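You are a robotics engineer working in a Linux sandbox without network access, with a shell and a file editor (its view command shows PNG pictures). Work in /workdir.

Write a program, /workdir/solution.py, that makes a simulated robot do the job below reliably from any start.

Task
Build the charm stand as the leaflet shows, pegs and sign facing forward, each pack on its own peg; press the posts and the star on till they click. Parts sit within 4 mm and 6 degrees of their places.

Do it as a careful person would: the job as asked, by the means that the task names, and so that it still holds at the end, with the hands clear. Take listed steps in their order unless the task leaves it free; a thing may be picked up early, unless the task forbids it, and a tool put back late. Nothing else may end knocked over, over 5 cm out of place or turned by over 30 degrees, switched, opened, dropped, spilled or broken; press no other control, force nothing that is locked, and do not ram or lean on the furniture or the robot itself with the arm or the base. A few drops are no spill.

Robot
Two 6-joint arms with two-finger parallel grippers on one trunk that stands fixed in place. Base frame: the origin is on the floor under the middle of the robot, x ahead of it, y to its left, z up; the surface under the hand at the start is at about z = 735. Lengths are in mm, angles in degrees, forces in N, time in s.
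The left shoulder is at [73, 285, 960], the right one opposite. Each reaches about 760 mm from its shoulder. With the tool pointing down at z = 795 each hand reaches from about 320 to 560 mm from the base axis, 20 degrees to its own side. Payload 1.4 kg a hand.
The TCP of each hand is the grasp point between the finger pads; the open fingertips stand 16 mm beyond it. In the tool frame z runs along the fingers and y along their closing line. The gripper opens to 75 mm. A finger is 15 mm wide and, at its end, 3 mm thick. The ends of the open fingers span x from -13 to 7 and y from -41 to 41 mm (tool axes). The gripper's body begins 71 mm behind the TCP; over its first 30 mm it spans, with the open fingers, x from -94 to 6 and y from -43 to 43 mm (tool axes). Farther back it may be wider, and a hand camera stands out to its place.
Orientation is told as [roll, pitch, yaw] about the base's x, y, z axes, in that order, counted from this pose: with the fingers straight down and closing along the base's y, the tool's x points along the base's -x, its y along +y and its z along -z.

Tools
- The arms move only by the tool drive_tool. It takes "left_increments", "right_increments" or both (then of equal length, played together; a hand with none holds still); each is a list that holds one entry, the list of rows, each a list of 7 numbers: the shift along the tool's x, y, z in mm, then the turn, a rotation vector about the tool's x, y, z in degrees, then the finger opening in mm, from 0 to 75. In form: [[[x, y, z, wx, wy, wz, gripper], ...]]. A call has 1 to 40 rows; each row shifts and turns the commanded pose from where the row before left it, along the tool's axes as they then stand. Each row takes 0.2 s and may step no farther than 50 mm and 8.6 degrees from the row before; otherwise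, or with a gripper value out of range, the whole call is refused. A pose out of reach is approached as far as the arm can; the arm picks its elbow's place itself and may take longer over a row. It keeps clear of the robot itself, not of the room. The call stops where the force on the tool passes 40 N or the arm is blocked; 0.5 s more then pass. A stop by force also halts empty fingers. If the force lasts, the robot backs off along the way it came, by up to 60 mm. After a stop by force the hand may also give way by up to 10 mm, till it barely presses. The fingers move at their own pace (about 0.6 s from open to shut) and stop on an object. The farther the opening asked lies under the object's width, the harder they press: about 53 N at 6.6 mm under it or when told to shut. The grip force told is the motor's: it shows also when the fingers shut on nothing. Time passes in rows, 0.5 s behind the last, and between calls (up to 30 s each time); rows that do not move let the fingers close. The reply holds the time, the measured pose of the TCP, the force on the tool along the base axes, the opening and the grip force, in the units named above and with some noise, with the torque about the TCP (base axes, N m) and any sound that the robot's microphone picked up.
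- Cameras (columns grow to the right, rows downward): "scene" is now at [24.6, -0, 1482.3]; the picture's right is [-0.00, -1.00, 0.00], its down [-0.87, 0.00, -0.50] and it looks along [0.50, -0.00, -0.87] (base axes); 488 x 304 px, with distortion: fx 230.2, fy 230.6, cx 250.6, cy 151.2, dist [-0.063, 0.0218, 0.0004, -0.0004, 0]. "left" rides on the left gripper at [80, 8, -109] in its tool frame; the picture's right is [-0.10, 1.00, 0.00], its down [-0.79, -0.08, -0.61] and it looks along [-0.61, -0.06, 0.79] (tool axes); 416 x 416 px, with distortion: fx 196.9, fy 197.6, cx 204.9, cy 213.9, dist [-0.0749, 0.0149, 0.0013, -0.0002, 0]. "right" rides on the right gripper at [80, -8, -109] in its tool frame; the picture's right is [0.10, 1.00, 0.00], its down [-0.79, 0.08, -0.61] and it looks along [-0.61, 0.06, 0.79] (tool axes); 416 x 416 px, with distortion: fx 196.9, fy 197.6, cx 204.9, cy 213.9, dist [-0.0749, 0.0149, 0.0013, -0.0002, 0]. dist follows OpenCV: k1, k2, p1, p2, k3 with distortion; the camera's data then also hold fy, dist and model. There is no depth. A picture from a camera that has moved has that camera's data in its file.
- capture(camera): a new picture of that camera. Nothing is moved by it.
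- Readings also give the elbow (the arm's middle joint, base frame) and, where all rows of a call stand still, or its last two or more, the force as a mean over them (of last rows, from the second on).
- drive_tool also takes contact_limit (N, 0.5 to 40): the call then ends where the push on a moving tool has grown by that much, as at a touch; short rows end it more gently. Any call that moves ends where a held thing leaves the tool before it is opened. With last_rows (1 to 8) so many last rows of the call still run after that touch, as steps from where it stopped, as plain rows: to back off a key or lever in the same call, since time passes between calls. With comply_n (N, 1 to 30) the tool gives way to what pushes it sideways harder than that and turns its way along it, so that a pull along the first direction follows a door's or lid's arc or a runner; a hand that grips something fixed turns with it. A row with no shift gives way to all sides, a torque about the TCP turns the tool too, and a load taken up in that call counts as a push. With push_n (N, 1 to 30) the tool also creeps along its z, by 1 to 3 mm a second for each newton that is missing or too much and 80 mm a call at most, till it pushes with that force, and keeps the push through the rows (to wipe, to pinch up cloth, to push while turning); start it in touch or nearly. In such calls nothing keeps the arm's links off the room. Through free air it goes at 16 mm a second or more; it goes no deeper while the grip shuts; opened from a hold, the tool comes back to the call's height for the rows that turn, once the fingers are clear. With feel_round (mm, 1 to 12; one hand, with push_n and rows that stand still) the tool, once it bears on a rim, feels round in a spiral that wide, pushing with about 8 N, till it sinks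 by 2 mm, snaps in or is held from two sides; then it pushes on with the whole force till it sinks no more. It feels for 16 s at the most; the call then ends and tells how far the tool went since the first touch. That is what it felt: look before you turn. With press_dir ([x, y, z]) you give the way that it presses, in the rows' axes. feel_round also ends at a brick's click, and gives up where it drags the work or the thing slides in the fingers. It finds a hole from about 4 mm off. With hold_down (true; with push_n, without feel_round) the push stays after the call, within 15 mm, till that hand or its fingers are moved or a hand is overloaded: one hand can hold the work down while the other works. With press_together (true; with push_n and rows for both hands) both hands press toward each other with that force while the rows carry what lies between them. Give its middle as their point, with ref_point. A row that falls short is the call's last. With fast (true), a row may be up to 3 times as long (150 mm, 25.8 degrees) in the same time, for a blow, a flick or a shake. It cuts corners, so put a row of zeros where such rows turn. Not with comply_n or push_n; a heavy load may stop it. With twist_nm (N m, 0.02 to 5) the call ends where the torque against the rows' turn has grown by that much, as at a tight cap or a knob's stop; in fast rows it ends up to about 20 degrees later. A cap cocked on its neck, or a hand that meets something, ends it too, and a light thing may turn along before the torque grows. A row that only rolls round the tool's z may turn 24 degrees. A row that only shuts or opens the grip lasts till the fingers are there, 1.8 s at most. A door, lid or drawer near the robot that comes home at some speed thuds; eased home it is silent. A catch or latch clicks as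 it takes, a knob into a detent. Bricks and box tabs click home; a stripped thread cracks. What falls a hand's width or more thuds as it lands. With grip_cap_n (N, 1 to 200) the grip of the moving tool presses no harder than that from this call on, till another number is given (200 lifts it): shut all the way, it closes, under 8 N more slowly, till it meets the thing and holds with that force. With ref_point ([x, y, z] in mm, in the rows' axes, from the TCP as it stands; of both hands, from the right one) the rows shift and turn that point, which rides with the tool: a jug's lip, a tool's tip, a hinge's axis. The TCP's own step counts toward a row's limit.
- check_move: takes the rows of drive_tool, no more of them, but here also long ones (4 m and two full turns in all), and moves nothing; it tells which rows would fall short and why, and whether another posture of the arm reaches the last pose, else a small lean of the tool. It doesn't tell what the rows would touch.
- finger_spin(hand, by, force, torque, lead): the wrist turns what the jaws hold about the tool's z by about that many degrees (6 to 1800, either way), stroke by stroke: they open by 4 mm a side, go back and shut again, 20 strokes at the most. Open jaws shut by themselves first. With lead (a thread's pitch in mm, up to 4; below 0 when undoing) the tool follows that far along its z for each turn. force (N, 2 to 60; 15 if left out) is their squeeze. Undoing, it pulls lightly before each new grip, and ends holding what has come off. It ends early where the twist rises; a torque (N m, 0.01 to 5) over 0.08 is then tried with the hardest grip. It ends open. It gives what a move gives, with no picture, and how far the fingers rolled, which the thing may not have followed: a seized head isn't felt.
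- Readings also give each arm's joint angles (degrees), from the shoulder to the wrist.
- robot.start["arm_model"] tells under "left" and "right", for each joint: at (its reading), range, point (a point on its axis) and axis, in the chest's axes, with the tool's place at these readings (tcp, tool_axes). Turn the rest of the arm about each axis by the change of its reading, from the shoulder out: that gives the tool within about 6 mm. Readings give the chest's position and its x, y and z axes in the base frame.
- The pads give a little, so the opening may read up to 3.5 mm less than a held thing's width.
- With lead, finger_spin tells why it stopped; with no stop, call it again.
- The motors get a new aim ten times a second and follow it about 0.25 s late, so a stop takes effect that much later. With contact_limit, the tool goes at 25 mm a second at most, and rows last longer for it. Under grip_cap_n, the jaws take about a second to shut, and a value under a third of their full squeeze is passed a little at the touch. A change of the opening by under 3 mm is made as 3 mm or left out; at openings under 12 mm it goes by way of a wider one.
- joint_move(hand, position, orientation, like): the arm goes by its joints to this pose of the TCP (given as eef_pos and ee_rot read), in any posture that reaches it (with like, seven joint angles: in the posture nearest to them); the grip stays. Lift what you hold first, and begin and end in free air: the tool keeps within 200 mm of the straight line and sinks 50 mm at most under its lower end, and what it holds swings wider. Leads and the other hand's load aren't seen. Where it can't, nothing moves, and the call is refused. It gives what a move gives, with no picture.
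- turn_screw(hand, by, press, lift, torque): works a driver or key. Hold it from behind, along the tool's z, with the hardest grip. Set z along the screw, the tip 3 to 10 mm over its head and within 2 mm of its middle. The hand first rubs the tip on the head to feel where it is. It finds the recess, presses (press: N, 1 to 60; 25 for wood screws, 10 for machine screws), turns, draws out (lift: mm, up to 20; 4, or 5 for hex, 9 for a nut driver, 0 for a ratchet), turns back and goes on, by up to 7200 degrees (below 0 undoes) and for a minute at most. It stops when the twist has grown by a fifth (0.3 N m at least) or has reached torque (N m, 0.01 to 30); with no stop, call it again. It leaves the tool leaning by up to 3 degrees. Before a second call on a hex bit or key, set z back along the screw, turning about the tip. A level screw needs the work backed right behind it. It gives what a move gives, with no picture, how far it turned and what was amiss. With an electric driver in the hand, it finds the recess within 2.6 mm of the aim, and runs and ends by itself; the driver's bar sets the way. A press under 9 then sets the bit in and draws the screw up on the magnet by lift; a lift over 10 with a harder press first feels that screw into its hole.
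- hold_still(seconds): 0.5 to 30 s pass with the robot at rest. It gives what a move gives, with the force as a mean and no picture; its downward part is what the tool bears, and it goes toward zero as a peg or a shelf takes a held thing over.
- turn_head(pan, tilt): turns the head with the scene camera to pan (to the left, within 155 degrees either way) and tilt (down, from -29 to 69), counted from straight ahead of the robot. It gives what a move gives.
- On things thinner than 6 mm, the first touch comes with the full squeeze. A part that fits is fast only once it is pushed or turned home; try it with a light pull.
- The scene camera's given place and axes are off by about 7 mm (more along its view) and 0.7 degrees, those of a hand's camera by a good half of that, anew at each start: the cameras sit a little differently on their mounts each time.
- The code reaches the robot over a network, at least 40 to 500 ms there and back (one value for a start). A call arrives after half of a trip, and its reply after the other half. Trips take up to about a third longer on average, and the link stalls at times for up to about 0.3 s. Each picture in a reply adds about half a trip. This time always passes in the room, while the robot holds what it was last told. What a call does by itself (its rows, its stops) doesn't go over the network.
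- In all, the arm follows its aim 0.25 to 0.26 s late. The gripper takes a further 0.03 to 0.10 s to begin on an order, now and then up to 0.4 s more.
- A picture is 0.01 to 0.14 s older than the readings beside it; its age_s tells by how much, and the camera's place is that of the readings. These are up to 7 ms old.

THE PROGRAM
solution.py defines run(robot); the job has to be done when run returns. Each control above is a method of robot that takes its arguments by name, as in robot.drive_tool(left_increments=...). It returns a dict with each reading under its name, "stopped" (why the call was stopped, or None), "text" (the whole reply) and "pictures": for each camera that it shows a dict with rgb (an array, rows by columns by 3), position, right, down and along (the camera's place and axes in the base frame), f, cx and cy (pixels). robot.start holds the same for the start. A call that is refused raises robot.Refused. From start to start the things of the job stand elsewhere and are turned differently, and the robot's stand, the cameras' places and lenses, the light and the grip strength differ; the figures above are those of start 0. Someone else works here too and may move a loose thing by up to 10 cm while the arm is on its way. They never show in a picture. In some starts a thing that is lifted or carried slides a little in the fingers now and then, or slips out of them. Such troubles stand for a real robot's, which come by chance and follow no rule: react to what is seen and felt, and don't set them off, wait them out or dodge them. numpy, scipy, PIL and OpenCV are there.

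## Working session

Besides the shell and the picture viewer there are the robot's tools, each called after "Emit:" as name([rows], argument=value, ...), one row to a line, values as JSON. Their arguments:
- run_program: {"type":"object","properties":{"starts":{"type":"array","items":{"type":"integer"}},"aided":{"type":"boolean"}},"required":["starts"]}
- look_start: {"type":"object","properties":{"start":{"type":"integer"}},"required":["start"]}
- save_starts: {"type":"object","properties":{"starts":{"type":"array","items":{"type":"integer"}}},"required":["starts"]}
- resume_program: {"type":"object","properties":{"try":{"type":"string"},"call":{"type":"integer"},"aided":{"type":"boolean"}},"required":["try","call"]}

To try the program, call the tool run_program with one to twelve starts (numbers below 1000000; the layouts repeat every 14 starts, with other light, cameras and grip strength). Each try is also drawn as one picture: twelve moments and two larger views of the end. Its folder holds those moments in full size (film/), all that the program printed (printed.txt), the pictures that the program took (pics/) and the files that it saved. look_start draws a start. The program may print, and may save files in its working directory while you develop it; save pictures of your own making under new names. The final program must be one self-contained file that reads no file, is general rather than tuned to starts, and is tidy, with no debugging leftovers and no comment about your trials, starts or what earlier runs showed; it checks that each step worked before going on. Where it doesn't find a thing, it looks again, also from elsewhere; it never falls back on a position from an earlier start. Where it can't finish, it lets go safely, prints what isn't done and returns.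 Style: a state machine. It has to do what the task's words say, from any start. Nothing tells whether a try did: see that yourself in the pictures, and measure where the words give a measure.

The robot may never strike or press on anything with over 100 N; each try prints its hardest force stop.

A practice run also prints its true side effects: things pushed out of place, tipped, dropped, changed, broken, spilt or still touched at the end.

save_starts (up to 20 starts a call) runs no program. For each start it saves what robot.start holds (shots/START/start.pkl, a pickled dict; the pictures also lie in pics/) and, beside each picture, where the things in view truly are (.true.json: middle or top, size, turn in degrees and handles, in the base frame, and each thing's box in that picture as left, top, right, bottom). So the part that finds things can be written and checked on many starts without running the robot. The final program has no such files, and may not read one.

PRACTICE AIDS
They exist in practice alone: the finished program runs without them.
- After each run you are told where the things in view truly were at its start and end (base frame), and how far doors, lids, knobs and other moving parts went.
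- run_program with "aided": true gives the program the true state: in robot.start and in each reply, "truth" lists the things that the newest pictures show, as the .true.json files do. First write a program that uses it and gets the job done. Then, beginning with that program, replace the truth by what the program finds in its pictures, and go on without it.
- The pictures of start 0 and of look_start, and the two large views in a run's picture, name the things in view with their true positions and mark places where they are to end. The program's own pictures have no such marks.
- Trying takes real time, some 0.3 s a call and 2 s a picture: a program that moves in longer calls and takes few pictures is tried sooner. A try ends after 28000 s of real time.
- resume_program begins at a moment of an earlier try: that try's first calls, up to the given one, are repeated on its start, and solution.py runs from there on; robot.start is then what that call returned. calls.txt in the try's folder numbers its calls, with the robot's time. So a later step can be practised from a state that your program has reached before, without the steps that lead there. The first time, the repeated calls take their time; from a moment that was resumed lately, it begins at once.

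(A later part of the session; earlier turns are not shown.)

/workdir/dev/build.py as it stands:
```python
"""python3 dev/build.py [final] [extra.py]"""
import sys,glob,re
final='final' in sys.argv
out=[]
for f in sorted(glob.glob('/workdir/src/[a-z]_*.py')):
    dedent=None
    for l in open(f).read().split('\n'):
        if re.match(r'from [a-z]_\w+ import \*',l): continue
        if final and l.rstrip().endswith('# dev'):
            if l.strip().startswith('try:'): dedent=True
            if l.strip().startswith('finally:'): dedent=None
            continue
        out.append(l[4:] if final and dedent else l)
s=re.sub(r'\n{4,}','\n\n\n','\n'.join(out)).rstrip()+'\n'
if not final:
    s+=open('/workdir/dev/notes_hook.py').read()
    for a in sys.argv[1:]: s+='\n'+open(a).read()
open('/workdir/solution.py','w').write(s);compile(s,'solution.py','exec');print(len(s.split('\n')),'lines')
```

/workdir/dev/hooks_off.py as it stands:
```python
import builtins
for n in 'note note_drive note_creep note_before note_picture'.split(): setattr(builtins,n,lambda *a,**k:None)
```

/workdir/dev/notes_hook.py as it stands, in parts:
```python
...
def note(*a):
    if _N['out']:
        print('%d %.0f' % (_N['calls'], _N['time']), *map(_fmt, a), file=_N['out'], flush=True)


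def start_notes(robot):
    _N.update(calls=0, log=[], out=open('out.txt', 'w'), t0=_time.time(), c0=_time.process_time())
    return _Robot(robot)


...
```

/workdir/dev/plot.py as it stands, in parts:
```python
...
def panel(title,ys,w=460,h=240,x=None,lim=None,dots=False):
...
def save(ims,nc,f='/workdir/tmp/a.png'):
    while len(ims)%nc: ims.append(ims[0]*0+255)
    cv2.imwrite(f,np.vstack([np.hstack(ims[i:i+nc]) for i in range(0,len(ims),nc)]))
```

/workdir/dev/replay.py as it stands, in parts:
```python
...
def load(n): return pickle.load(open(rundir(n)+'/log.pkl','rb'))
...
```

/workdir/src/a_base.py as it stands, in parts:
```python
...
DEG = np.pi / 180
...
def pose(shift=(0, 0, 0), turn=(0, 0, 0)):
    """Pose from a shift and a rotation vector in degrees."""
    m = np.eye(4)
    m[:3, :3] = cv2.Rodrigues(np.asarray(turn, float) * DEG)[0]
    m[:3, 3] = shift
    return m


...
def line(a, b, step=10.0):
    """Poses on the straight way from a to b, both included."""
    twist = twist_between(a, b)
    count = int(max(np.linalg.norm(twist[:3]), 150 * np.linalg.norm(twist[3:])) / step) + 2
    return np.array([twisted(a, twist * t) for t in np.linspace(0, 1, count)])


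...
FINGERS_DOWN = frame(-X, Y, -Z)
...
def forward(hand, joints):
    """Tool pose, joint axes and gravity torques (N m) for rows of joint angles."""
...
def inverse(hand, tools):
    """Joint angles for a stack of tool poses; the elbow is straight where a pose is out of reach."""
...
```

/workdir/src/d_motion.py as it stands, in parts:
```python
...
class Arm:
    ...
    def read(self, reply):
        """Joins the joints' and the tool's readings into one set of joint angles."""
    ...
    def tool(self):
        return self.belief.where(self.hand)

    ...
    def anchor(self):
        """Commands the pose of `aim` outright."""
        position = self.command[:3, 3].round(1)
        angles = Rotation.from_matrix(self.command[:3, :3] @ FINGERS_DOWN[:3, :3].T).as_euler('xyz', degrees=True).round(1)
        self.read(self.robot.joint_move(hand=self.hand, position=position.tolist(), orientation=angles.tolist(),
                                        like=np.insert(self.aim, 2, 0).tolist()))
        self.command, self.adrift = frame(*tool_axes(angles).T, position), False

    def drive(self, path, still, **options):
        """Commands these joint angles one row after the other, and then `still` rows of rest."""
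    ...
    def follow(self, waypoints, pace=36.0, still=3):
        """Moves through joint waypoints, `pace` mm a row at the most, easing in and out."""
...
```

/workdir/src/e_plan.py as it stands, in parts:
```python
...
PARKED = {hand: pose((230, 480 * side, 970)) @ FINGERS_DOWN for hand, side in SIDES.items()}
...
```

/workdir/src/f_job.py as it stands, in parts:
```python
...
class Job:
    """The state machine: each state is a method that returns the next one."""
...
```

View /workdir/tmp/a.png

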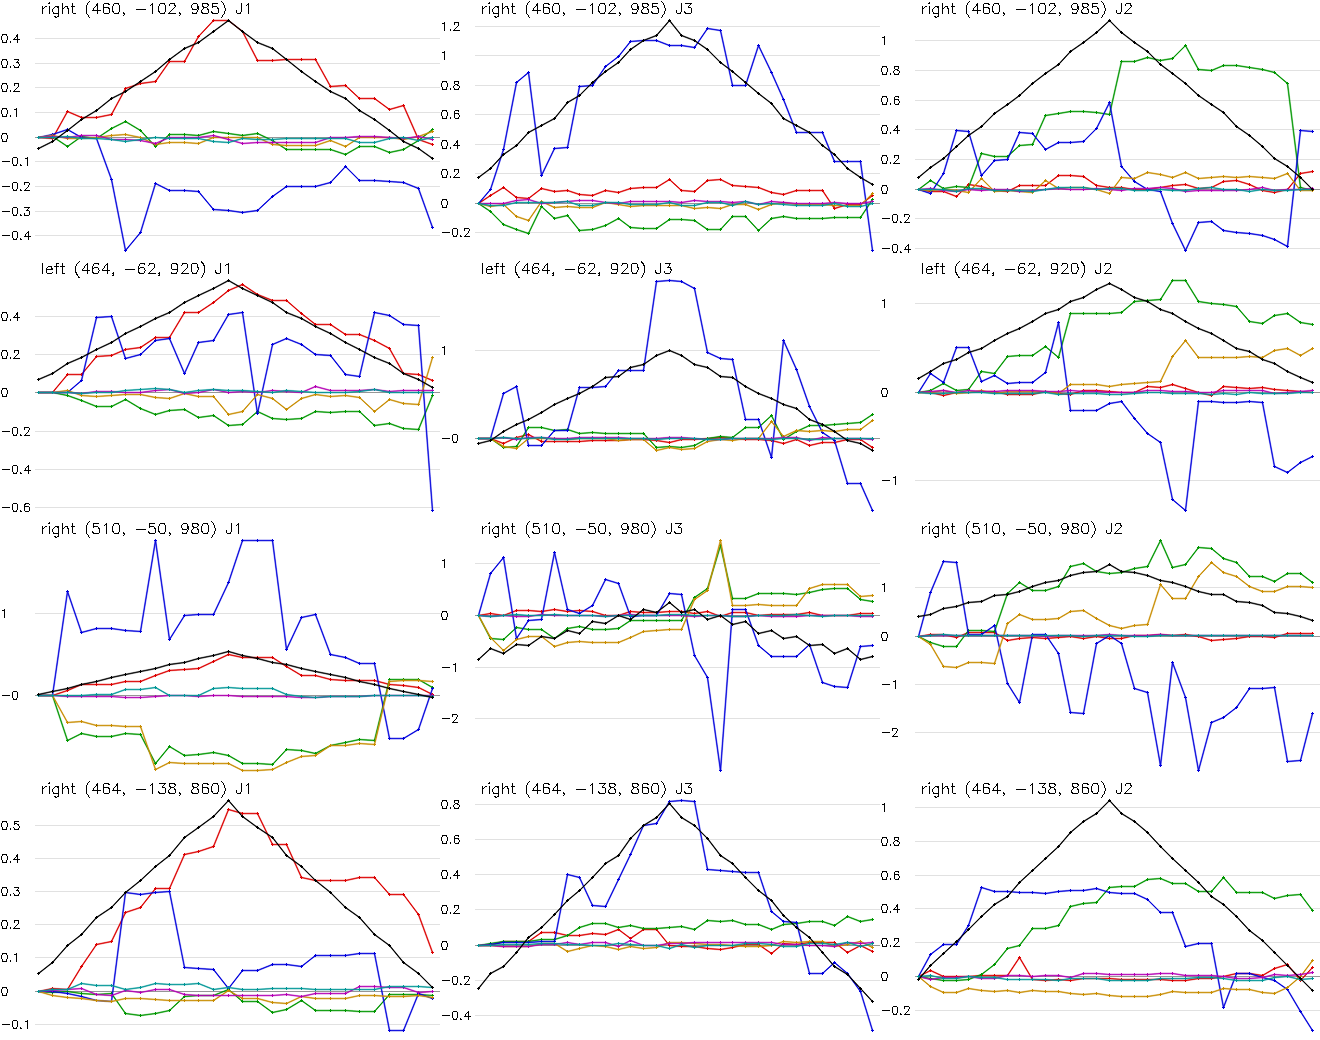

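```bash
cd /workdir && cat > tmp/k5.py <<'E'
import sys;sys.path.insert(0,'/workdir/dev')
from replay import *
import plot
ims=[]
for d in sorted(glob.glob('runs/%03d_*/x.pkl'%int(sys.argv[1]))):
    out=pickle.load(open(d,'rb'));G={}
    for h,p,j,a,q in out: G.setdefault((h,p,j),[]).append((a,q))
    for (h,p,j),v in G.items():
        a,q=np.array(v).transpose(1,0,2)
        C=forward(h,a).tool
        res=[]
        for grid in (0.01,0.5,1,2):
            R=C.copy();R[:,:3,3]=np.round(R[:,:3,3]/grid)*grid
            res.append(np.std(inverse(h,R)[:,2]-q[:,2]))
        R=C.copy();R[:,:3,3]=np.round(R[:,:3,3]);r=inverse(h,R)
        print(h,p,j,np.array(res))
        ims.append(plot.panel('%s %s J%d'%(h,p,j+1),np.c_[q[:,2],r[:,2],a[:,2]]-q[0,2],440,260))
plot.save(ims,3)
E
python3 tmp/k5.py 16
```

```text
right (460, -102, 985) 0 [0.12 0.12 0.19 0.29]
right (460, -102, 985) 2 [0.19 0.2  0.23 0.39]
right (460, -102, 985) 1 [0.29 0.33 0.29 0.32]
left (464, -62, 920) 0 [0.21 0.22 0.27 0.47]
left (464, -62, 920) 2 [0.43 0.44 0.49 0.52]
left (464, -62, 920) 1 [0.47 0.48 0.51 0.56]
right (510, -50, 980) 0 [0.68 0.7  0.85 1.11]
right (510, -50, 980) 2 [0.87 0.92 1.02 1.45]
right (510, -50, 980) 1 [1.11 1.12 1.16 1.14]
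right (464, -138, 860) 0 [0.11 0.11 0.12 0.28]
right (464, -138, 860) 2 [0.12 0.12 0.17 0.19]
right (464, -138, 860) 1 [0.26 0.28 0.25 0.39]
```

View /workdir/tmp/a.png

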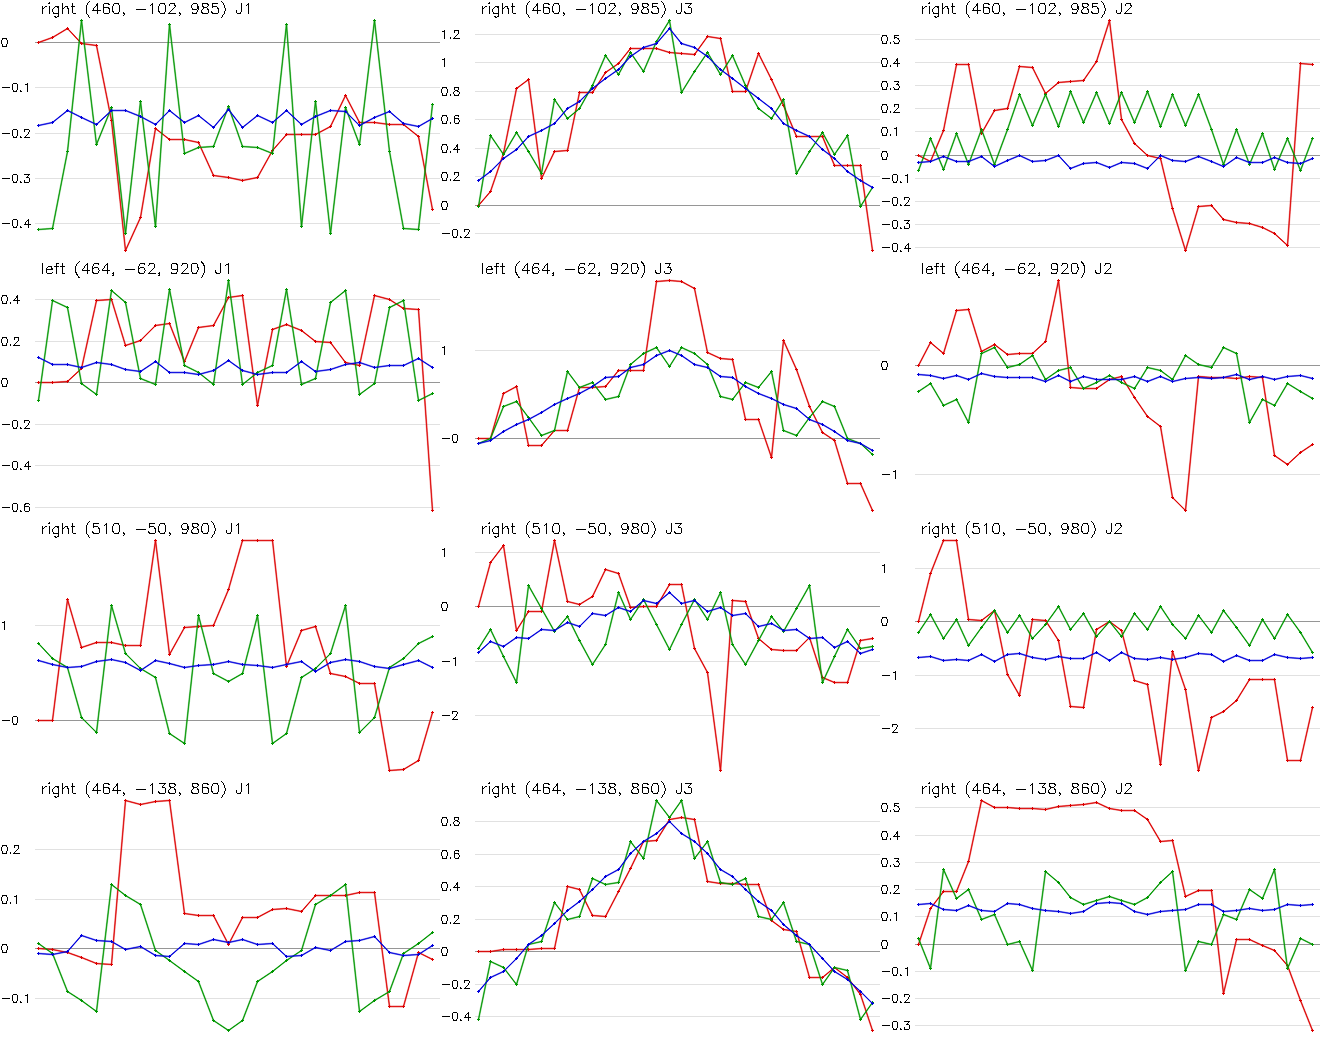

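```bash
cd /workdir && cat > tmp/k6.py <<'E'
import sys;sys.path.insert(0,'/workdir/dev')
from replay import *
np.set_printoptions(precision=2,suppress=True,linewidth=200,floatmode='fixed')
D=[];O=[]
for run in ('13:5','13:0','13:12'):
  L=[e for e in load(run) if e['kind']=='drive']
  for p,e in zip(L,L[1:]):
    h=e['hand'];o='left' if h=='right' else 'right'
    if p['hand']!=h: continue
    d=np.array(e['reply'][h+'_eef_pos'])-p['reply'][h+'_eef_pos']
    if not np.array(e['rows'])[:,:6].any() and e['rows'][0][6]==0: D.append(d)
    O.append(np.array(e['reply'][o+'_eef_pos'])-p['reply'][o+'_eef_pos'])
D=np.array(D);O=np.array(O)
print(len(D),D.std(0));print(D[:25].T);print('other arm',O.std(0),np.percentile(abs(O),[50,90,99],axis=0))
E
python3 tmp/k6.py
```

```text
55 [0.94 0.60 0.50]
[[ 1.60  0.40  0.80  0.30  2.00  1.70  1.10  2.60 -0.30  2.10 -0.60  1.10  1.30  1.80  0.00  0.90  0.40  2.20  0.70  1.10  0.40  0.10  0.30 -0.90  2.50]
 [ 1.40 -0.50  0.40 -0.50  1.40  0.50  0.10  0.70 -0.50 -0.90 -0.10  0.10 -0.60 -0.20 -0.50  0.30 -0.30  0.80  0.20 -0.50  0.20  0.40 -0.40  1.20  1.30]
 [ 0.80  0.00 -0.60 -0.30  0.30  0.70  0.20  0.90  0.80  0.10 -0.70  0.40  1.10  0.30  0.20  0.20  0.00  0.90  0.70  0.10  0.00 -0.20  0.20 -0.80  0.10]]
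other arm [0.04 0.03 0.03] [[0.00 0.00 0.00]
 [0.10 0.00 0.00]
 [0.20 0.10 0.10]]
```

```bash
cd /workdir && cat > tmp/x5.py <<'E'
def run(robot):
    k=round(float(robot.start['pictures']['scene']['f'])*10)
    robot=start_notes(robot);job=Job(robot);out=[];rng=np.random.default_rng(0)
    for hand, arm in job.arms.items():
        arm.follow(inverse(hand, line(forward(hand, arm.joints).tool[0], PARKED[hand], 40)));arm.anchor()
    h,p,pitch,yaw=[('right',(460,-102,985),22,0),('left',(464,-62,920),37,-90)][k%2]
    arm=job.arms[h];T0=pose(p,yaw*Z)@pose(turn=-pitch*Y)@FINGERS_DOWN
    arm.follow(inverse(h,pose(30*Z)@T0));arm.follow(inverse(h,T0),14)
    def rec(t,T): out.append((t,h,T,forward(h,arm.joints).tool[0]))
    def zs(T,z,still=1,**o): arm.drive(inverse(h,np.array([pose(v*Z)@T for v in z])),still,**o)
    for i in range(10): arm.drive([],2);rec('zero',T0)
    for i in range(10): arm.drive([],12);rec('zero12',T0)
    for i in range(10): zs(T0,[.1*(i%2)],2);rec('tiny',T0)
    P={'1x5':[5,5,5,0],'1x10':[10,10,10,0],'1x20':[20,20,20,0],'2x10':[10,10,10,5,0],'nowait':[8,8,4,0],'lim':None,'jm':None}
    for name,z in P.items():
        for i in range(11):
            T=pose(rng.uniform(-1,1,3))@T0
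            if z: zs(T,z,1)
            elif name=='lim': zs(T,[6,6,6,0],1,contact_limit=6)
            else:
                zs(T,[8,8],1);arm.aim=inverse(h,T)[0];arm.command=T;arm.anchor()
            rec(name,T)
            if name in('1x10','2x10'): zs(T,[-5],2);rec(name+'+5',pose(-5*Z)@T)
    _pickle.dump(out,open('x.pkl','wb'))
E
python3 dev/build.py tmp/x5.py
cat > tmp/k7.py <<'E'
import sys;sys.path.insert(0,'/workdir/dev')
from replay import *
for d in sorted(glob.glob('runs/%03d_*/x.pkl'%int(sys.argv[1]))):
    E={}
    for t,h,T,M in pickle.load(open(d,'rb')): E.setdefault(t,[]).append(np.r_[M[:3,3]-T[:3,3],Rotation.from_matrix(M[:3,:3]@T[:3,:3].T).as_rotvec()/DEG])
    print(d)
    for t,e in E.items():
        e=np.array(e)[1:];print('  %-8s'%t,e.mean(0),e.std(0),(e-np.array(E[t[:-2]])[1:]).std(0)[:3] if '+' in t else '')
E
```

```text
2105 lines
```

Emit:
run_program(starts=[0,3], aided=true)

```text
start 0: the program ran to its end; ended at 247 s after 146 calls; force stops 0; side effects: none; picture: runs/017_start0/film.png
truly, at the start (base frame, mm): peg rail middle [325.0, 214.0, 742.0], turned -68.0 degrees; red bear pack middle [459.0, -271.0, 768.0], turned -91.0 degrees; yellow bear pack middle [305.0, -247.0, 768.0], turned -98.0 degrees; blue bear pack middle [512.0, -401.0, 768.0], turned -89.0 degrees; peg rail middle [497.0, 219.0, 742.0], turned -83.0 degrees; pink heart pack middle [346.0, -306.0, 768.0], turned -122.0 degrees; purple heart pack middle [409.0, -320.0, 768.0], turned -82.0 degrees; green heart pack middle [283.0, -402.0, 768.0], turned -86.0 degrees; header sign middle [626.0, 154.0, 757.0], turned -98.0 degrees; square post middle [616.0, -239.0, 782.0], turned -112.0 degrees; square post middle [550.0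, -289.0, 782.0], turned -54.0 degrees; square post middle [683.0, -296.0, 782.0], turned -125.0 degrees; square post middle [593.0, -505.0, 782.0], turned -97.0 degrees; star topper middle [552.0, -218.0, 754.0], turned -63.0 degrees; stand foot middle [433.0, -100.0, 751.0], turned -90.0 degrees
truly, at the end (base frame, mm): peg rail middle [325.0, 214.0, 742.0], turned -68.0 degrees; red bear pack middle [459.0, -271.0, 768.0], turned -91.0 degrees; yellow bear pack middle [305.0, -247.0, 768.0], turned -98.0 degrees; blue bear pack middle [512.0, -401.0, 768.0], turned -89.0 degrees; peg rail middle [497.0, 219.0, 742.0], turned -83.0 degrees; pink heart pack middle [346.0, -306.0, 768.0], turned -122.0 degrees; purple heart pack middle [409.0, -320.0, 768.0], turned -82.0 degrees; green heart pack middle [283.0, -402.0, 768.0], turned -86.0 degrees; header sign middle [626.0, 154.0, 757.0], turned -98.0 degrees; square post middle [616.0, -239.0, 782.0], turned -112.0 degrees; square post middle [550.0, -289.0, 782.0], turned -54.0 degrees; square post middle [683.0, -296.0, 782.0], turned -125.0 degrees; square post middle [593.0, -505.0, 782.0], turned -97.0 degrees; star topper middle [552.0, -218.0, 754.0], turned -63.0 degrees; stand foot middle [433.0, -100.0, 751.0], turned -90.0 degrees; leaflet middle [801.0, -30.0, 868.0], turned -92.0 degrees

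start 3: the program ran to its end; ended at 233 s after 146 calls; force stops 0; side effects: none; picture: runs/017_start3/film.png
truly, at the start (base frame, mm): peg rail middle [300.0, 262.0, 742.0], turned -103.0 degrees; red bear pack middle [605.0, -186.0, 768.0], turned -84.0 degrees; yellow bear pack middle [308.0, -211.0, 768.0], turned -82.0 degrees; blue bear pack middle [535.0, -348.0, 768.0], turned -79.0 degrees; peg rail middle [449.0, 282.0, 742.0], turned -98.0 degrees; pink heart pack middle [337.0, -290.0, 768.0], turned -118.0 degrees; purple heart pack middle [445.0, -304.0, 768.0], turned -89.0 degrees; green heart pack middle [396.0, -332.0, 768.0], turned -86.0 degrees; header sign middle [605.0, 211.0, 757.0], turned -84.0 degrees; square post middle [534.0, -197.0, 782.0], turned -93.0 degrees; square post middle [576.0, -275.0, 782.0], turned -101.0 degrees; square post middle [578.0, -330.0, 782.0], turned -108.0 degrees; square post middle [572.0, -404.0, 782.0], turned -92.0 degrees; star topper middle [595.0, -5.0, 754.0], turned -66.0 degrees; stand foot middle [433.0, 0.0, 751.0], turned -90.0 degrees
truly, at the end (base frame, mm): peg rail middle [300.0, 262.0, 742.0], turned -103.0 degrees; red bear pack middle [605.0, -186.0, 768.0], turned -84.0 degrees; yellow bear pack middle [308.0, -211.0, 768.0], turned -82.0 degrees; blue bear pack middle [535.0, -348.0, 768.0], turned -79.0 degrees; peg rail middle [449.0, 282.0, 742.0], turned -98.0 degrees; pink heart pack middle [337.0, -290.0, 768.0], turned -118.0 degrees; purple heart pack middle [445.0, -304.0, 768.0], turned -89.0 degrees; green heart pack middle [396.0, -332.0, 768.0], turned -86.0 degrees; header sign middle [605.0, 211.0, 757.0], turned -84.0 degrees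; square post middle [534.0, -197.0, 782.0], turned -93.0 degrees; square post middle [576.0, -275.0, 782.0], turned -101.0 degrees; square post middle [578.0, -330.0, 782.0], turned -108.0 degrees; square post middle [572.0, -404.0, 782.0], turned -92.0 degrees; star topper middle [595.0, -5.0, 754.0], turned -66.0 degrees; stand foot middle [433.0, 0.0, 751.0], turned -90.0 degrees; leaflet middle [775.0, -28.0, 868.0], turned -80.0 degrees
```

```bash
cd /workdir && python3 tmp/k7.py 17
```

```text
runs/017_start0/x.pkl
  zero     [-1.88 -0.28 -2.31 -0.23  0.82  0.44] [0.09 0.07 0.1  0.   0.01 0.  ] 
  zero12   [-1.86 -0.39 -1.64 -0.17  0.71  0.34] [0.09 0.05 0.33 0.02 0.06 0.01] 
  tiny     [-1.78 -0.45 -0.85 -0.11  0.59  0.33] [0.03 0.02 0.06 0.02 0.01 0.  ] 
  1x5      [-1.46 -0.19  0.07 -0.16  0.54  0.35] [0.49 0.36 1.14 0.07 0.13 0.1 ] 
  1x10     [-2.58 -0.32 -1.11 -0.23  0.74  0.27] [0.62 0.59 0.64 0.05 0.11 0.13] 
  1x10+5   [-2.13 -0.08 -1.06 -0.22  0.71  0.27] [0.69 0.56 0.56 0.05 0.1  0.13] [0.41 0.41 0.79]
  1x20     [-2.67 -0.18 -2.64 -0.35  0.97  0.29] [0.53 0.58 1.02 0.04 0.06 0.06] 
  2x10     [-2.16 -0.33 -1.12 -0.25  0.69  0.2 ] [0.33 0.47 1.2  0.05 0.1  0.07] 
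  2x10+5   [-2.17 -0.31 -1.73 -0.29  0.75  0.2 ] [0.41 0.22 0.48 0.05 0.07 0.07] [0.36 0.48 0.9 ]
  nowait   [-1.97 -0.63  0.27 -0.19  0.51  0.13] [0.29 0.44 1.15 0.07 0.13 0.08] 
  lim      [-1.74 -0.41  0.29 -0.2   0.53  0.1 ] [0.31 0.26 1.08 0.06 0.12 0.07] 
  jm       [-2.68 -0.98 -1.01 -0.37  0.86  0.12] [0.23 0.16 1.35 0.08 0.16 0.05] 
runs/017_start3/x.pkl
  zero     [-1.11  1.89 -3.2   0.77  0.51  0.72] [0.05 0.04 0.2  0.01 0.01 0.  ] 
  zero12   [-1.14  1.69 -1.88  0.6   0.4   0.64] [0.13 0.11 0.4  0.05 0.07 0.03] 
  tiny     [-0.81  1.4  -1.14  0.5   0.25  0.61] [0.14 0.09 0.14 0.02 0.04 0.01] 
  1x5      [-1.49  2.14 -1.59  0.52  0.38  0.61] [0.34 0.45 1.76 0.13 0.17 0.04] 
  1x10     [-1.35  1.83 -0.81  0.5   0.35  0.5 ] [0.56 0.44 1.81 0.12 0.16 0.04] 
  1x10+5   [-1.15  1.77 -1.2   0.5   0.34  0.51] [0.44 0.36 1.62 0.09 0.12 0.04] [0.57 0.38 1.27]
  1x20     [-2.44  2.22 -3.79  0.73  0.7   0.51] [0.63 0.36 0.7  0.06 0.1  0.07] 
  2x10     [-1.06  1.78 -0.82  0.42  0.35  0.47] [0.63 0.45 2.31 0.14 0.2  0.05] 
  2x10+5   [-1.21  1.64 -1.55  0.45  0.37  0.44] [0.47 0.48 1.98 0.11 0.16 0.06] [0.47 0.65 0.96]
  nowait   [-1.07  1.55 -0.7   0.4   0.31  0.42] [0.55 0.4  1.97 0.13 0.18 0.06] 
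  lim      [-1.58  1.44 -1.04  0.41  0.31  0.39] [0.57 0.42 1.49 0.11 0.14 0.06] 
  jm       [-1.89  1.85 -0.31  0.45  0.45  0.36] [0.36 0.29 1.32 0.08 0.11 0.06] 
```

```bash
cd /workdir && cat > tmp/x6.py <<'E'
def run(robot):
    k=round(float(robot.start['pictures']['scene']['f'])*10)
    robot=start_notes(robot);job=Job(robot);out=[]
    for hand, arm in job.arms.items():
        arm.follow(inverse(hand, line(forward(hand, arm.joints).tool[0], PARKED[hand], 40)));arm.anchor()
    cases=[('right',(460,-102,985),22,0),('left',(464,-62,920),37,-90),('right',(510,-50,980),37,90),('right',(464,-138,860),29,90)]
    for h,p,pitch,yaw in cases[k%2*2:k%2*2+2]:
        arm=job.arms[h];T0=pose(p,yaw*Z)@pose(turn=-pitch*Y)@FINGERS_DOWN
        def jm(q):
            T=forward(h,q).tool[0];arm.aim,arm.command=q,T
            a=Rotation.from_matrix(T[:3,:3]@FINGERS_DOWN[:3,:3].T).as_euler('xyz',degrees=True)
            r=robot.joint_move(hand=h,position=T[:3,3].tolist(),orientation=a.tolist(),like=np.insert(q,2,0).tolist());arm.read(r)
            return r
        arm.follow(inverse(h,pose(30*Z)@T0));arm.follow(inverse(h,T0),14)
        for j,step,n in ((0,.04,10),(2,.07,12),(1,.07,12)):
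            r=jm(arm.joints);note(r['text'])
            for s in (1,-1):
                for i in range(n):
                    jm(arm.aim+np.eye(6)[j]*step*s);out.append((h,p,j,arm.aim,arm.joints))
        arm.follow(inverse(h,pose(30*Z)@T0));arm.follow(inverse(h,PARKED[h]))
    _pickle.dump(out,open('x.pkl','wb'))
E
python3 dev/build.py tmp/x6.py
```

```text
2102 lines
```

Emit:
run_program(starts=[0,3], aided=true)

```text
start 0: the program ran to its end; ended at 174 s after 154 calls; force stops 0; side effects: none; picture: runs/018_start0/film.png
truly, at the start (base frame, mm): peg rail middle [325.0, 214.0, 742.0], turned -68.0 degrees; red bear pack middle [459.0, -271.0, 768.0], turned -91.0 degrees; yellow bear pack middle [305.0, -247.0, 768.0], turned -98.0 degrees; blue bear pack middle [512.0, -401.0, 768.0], turned -89.0 degrees; peg rail middle [497.0, 219.0, 742.0], turned -83.0 degrees; pink heart pack middle [346.0, -306.0, 768.0], turned -122.0 degrees; purple heart pack middle [409.0, -320.0, 768.0], turned -82.0 degrees; green heart pack middle [283.0, -402.0, 768.0], turned -86.0 degrees; header sign middle [626.0, 154.0, 757.0], turned -98.0 degrees; square post middle [616.0, -239.0, 782.0], turned -112.0 degrees; square post middle [550.0, -289.0, 782.0], turned -54.0 degrees; square post middle [683.0, -296.0, 782.0], turned -125.0 degrees; square post middle [593.0, -505.0, 782.0], turned -97.0 degrees; star topper middle [552.0, -218.0, 754.0], turned -63.0 degrees; stand foot middle [433.0, -100.0, 751.0], turned -90.0 degrees
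truly, at the end (base frame, mm): peg rail middle [325.0, 214.0, 742.0], turned -68.0 degrees; red bear pack middle [459.0, -271.0, 768.0], turned -91.0 degrees; yellow bear pack middle [305.0, -247.0, 768.0], turned -98.0 degrees; blue bear pack middle [512.0, -401.0, 768.0], turned -89.0 degrees; peg rail middle [497.0, 219.0, 742.0], turned -83.0 degrees; pink heart pack middle [346.0, -306.0, 768.0], turned -122.0 degrees; purple heart pack middle [409.0, -320.0, 768.0], turned -82.0 degrees; green heart pack middle [283.0, -402.0, 768.0], turned -86.0 degrees; header sign middle [626.0, 154.0, 757.0], turned -98.0 degrees; square post middle [616.0, -239.0, 782.0], turned -112.0 degrees; square post middle [550.0, -289.0, 782.0], turned -54.0 degrees; square post middle [683.0, -296.0, 782.0], turned -125.0 degrees; square post middle [593.0, -505.0, 782.0], turned -97.0 degrees; star topper middle [552.0, -218.0, 754.0], turned -63.0 degrees

start 3: the program ran to its end; ended at 157 s after 154 calls; force stops 0; side effects: none; picture: runs/018_start3/film.png
truly, at the start (base frame, mm): peg rail middle [300.0, 262.0, 742.0], turned -103.0 degrees; red bear pack middle [605.0, -186.0, 768.0], turned -84.0 degrees; yellow bear pack middle [308.0, -211.0, 768.0], turned -82.0 degrees; blue bear pack middle [535.0, -348.0, 768.0], turned -79.0 degrees; peg rail middle [449.0, 282.0, 742.0], turned -98.0 degrees; pink heart pack middle [337.0, -290.0, 768.0], turned -118.0 degrees; purple heart pack middle [445.0, -304.0, 768.0], turned -89.0 degrees; green heart pack middle [396.0, -332.0, 768.0], turned -86.0 degrees; header sign middle [605.0, 211.0, 757.0], turned -84.0 degrees; square post middle [534.0, -197.0, 782.0], turned -93.0 degrees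; square post middle [576.0, -275.0, 782.0], turned -101.0 degrees; square post middle [578.0, -330.0, 782.0], turned -108.0 degrees; square post middle [572.0, -404.0, 782.0], turned -92.0 degrees; star topper middle [595.0, -5.0, 754.0], turned -66.0 degrees; stand foot middle [433.0, 0.0, 751.0], turned -90.0 degrees
truly, at the end (base frame, mm): peg rail middle [300.0, 262.0, 742.0], turned -103.0 degrees; red bear pack middle [605.0, -186.0, 768.0], turned -84.0 degrees; yellow bear pack middle [308.0, -211.0, 768.0], turned -82.0 degrees; blue bear pack middle [535.0, -348.0, 768.0], turned -79.0 degrees; peg rail middle [449.0, 282.0, 742.0], turned -98.0 degrees; pink heart pack middle [337.0, -290.0, 768.0], turned -118.0 degrees; purple heart pack middle [445.0, -304.0, 768.0], turned -89.0 degrees; green heart pack middle [396.0, -332.0, 768.0], turned -86.0 degrees; header sign middle [605.0, 211.0, 757.0], turned -84.0 degrees; square post middle [534.0, -197.0, 782.0], turned -93.0 degrees; square post middle [576.0, -275.0, 782.0], turned -101.0 degrees; square post middle [578.0, -330.0, 782.0], turned -108.0 degrees; square post middle [572.0, -404.0, 782.0], turned -92.0 degrees; star topper middle [595.0, -5.0, 754.0], turned -66.0 degrees; paint middle [268.0, -799.0, 762.0], turned -90.0 degrees
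```

```bash
cd /workdir && python3 tmp/k4.py 18; sed -n 12,16p runs/018_start0/calls.txt; head -30 runs/018_start0/out.txt | grep -v "^left\|^right\|^chest"
```

```text
12 21.7 s joint_move
13 22.7 s joint_move
14 23.6 s joint_move
15 24.6 s joint_move
16 25.5 s joint_move
7 17 time: 17.0
head pan, tilt: [0.0, 60.1]
28 37 time: 37.0
```

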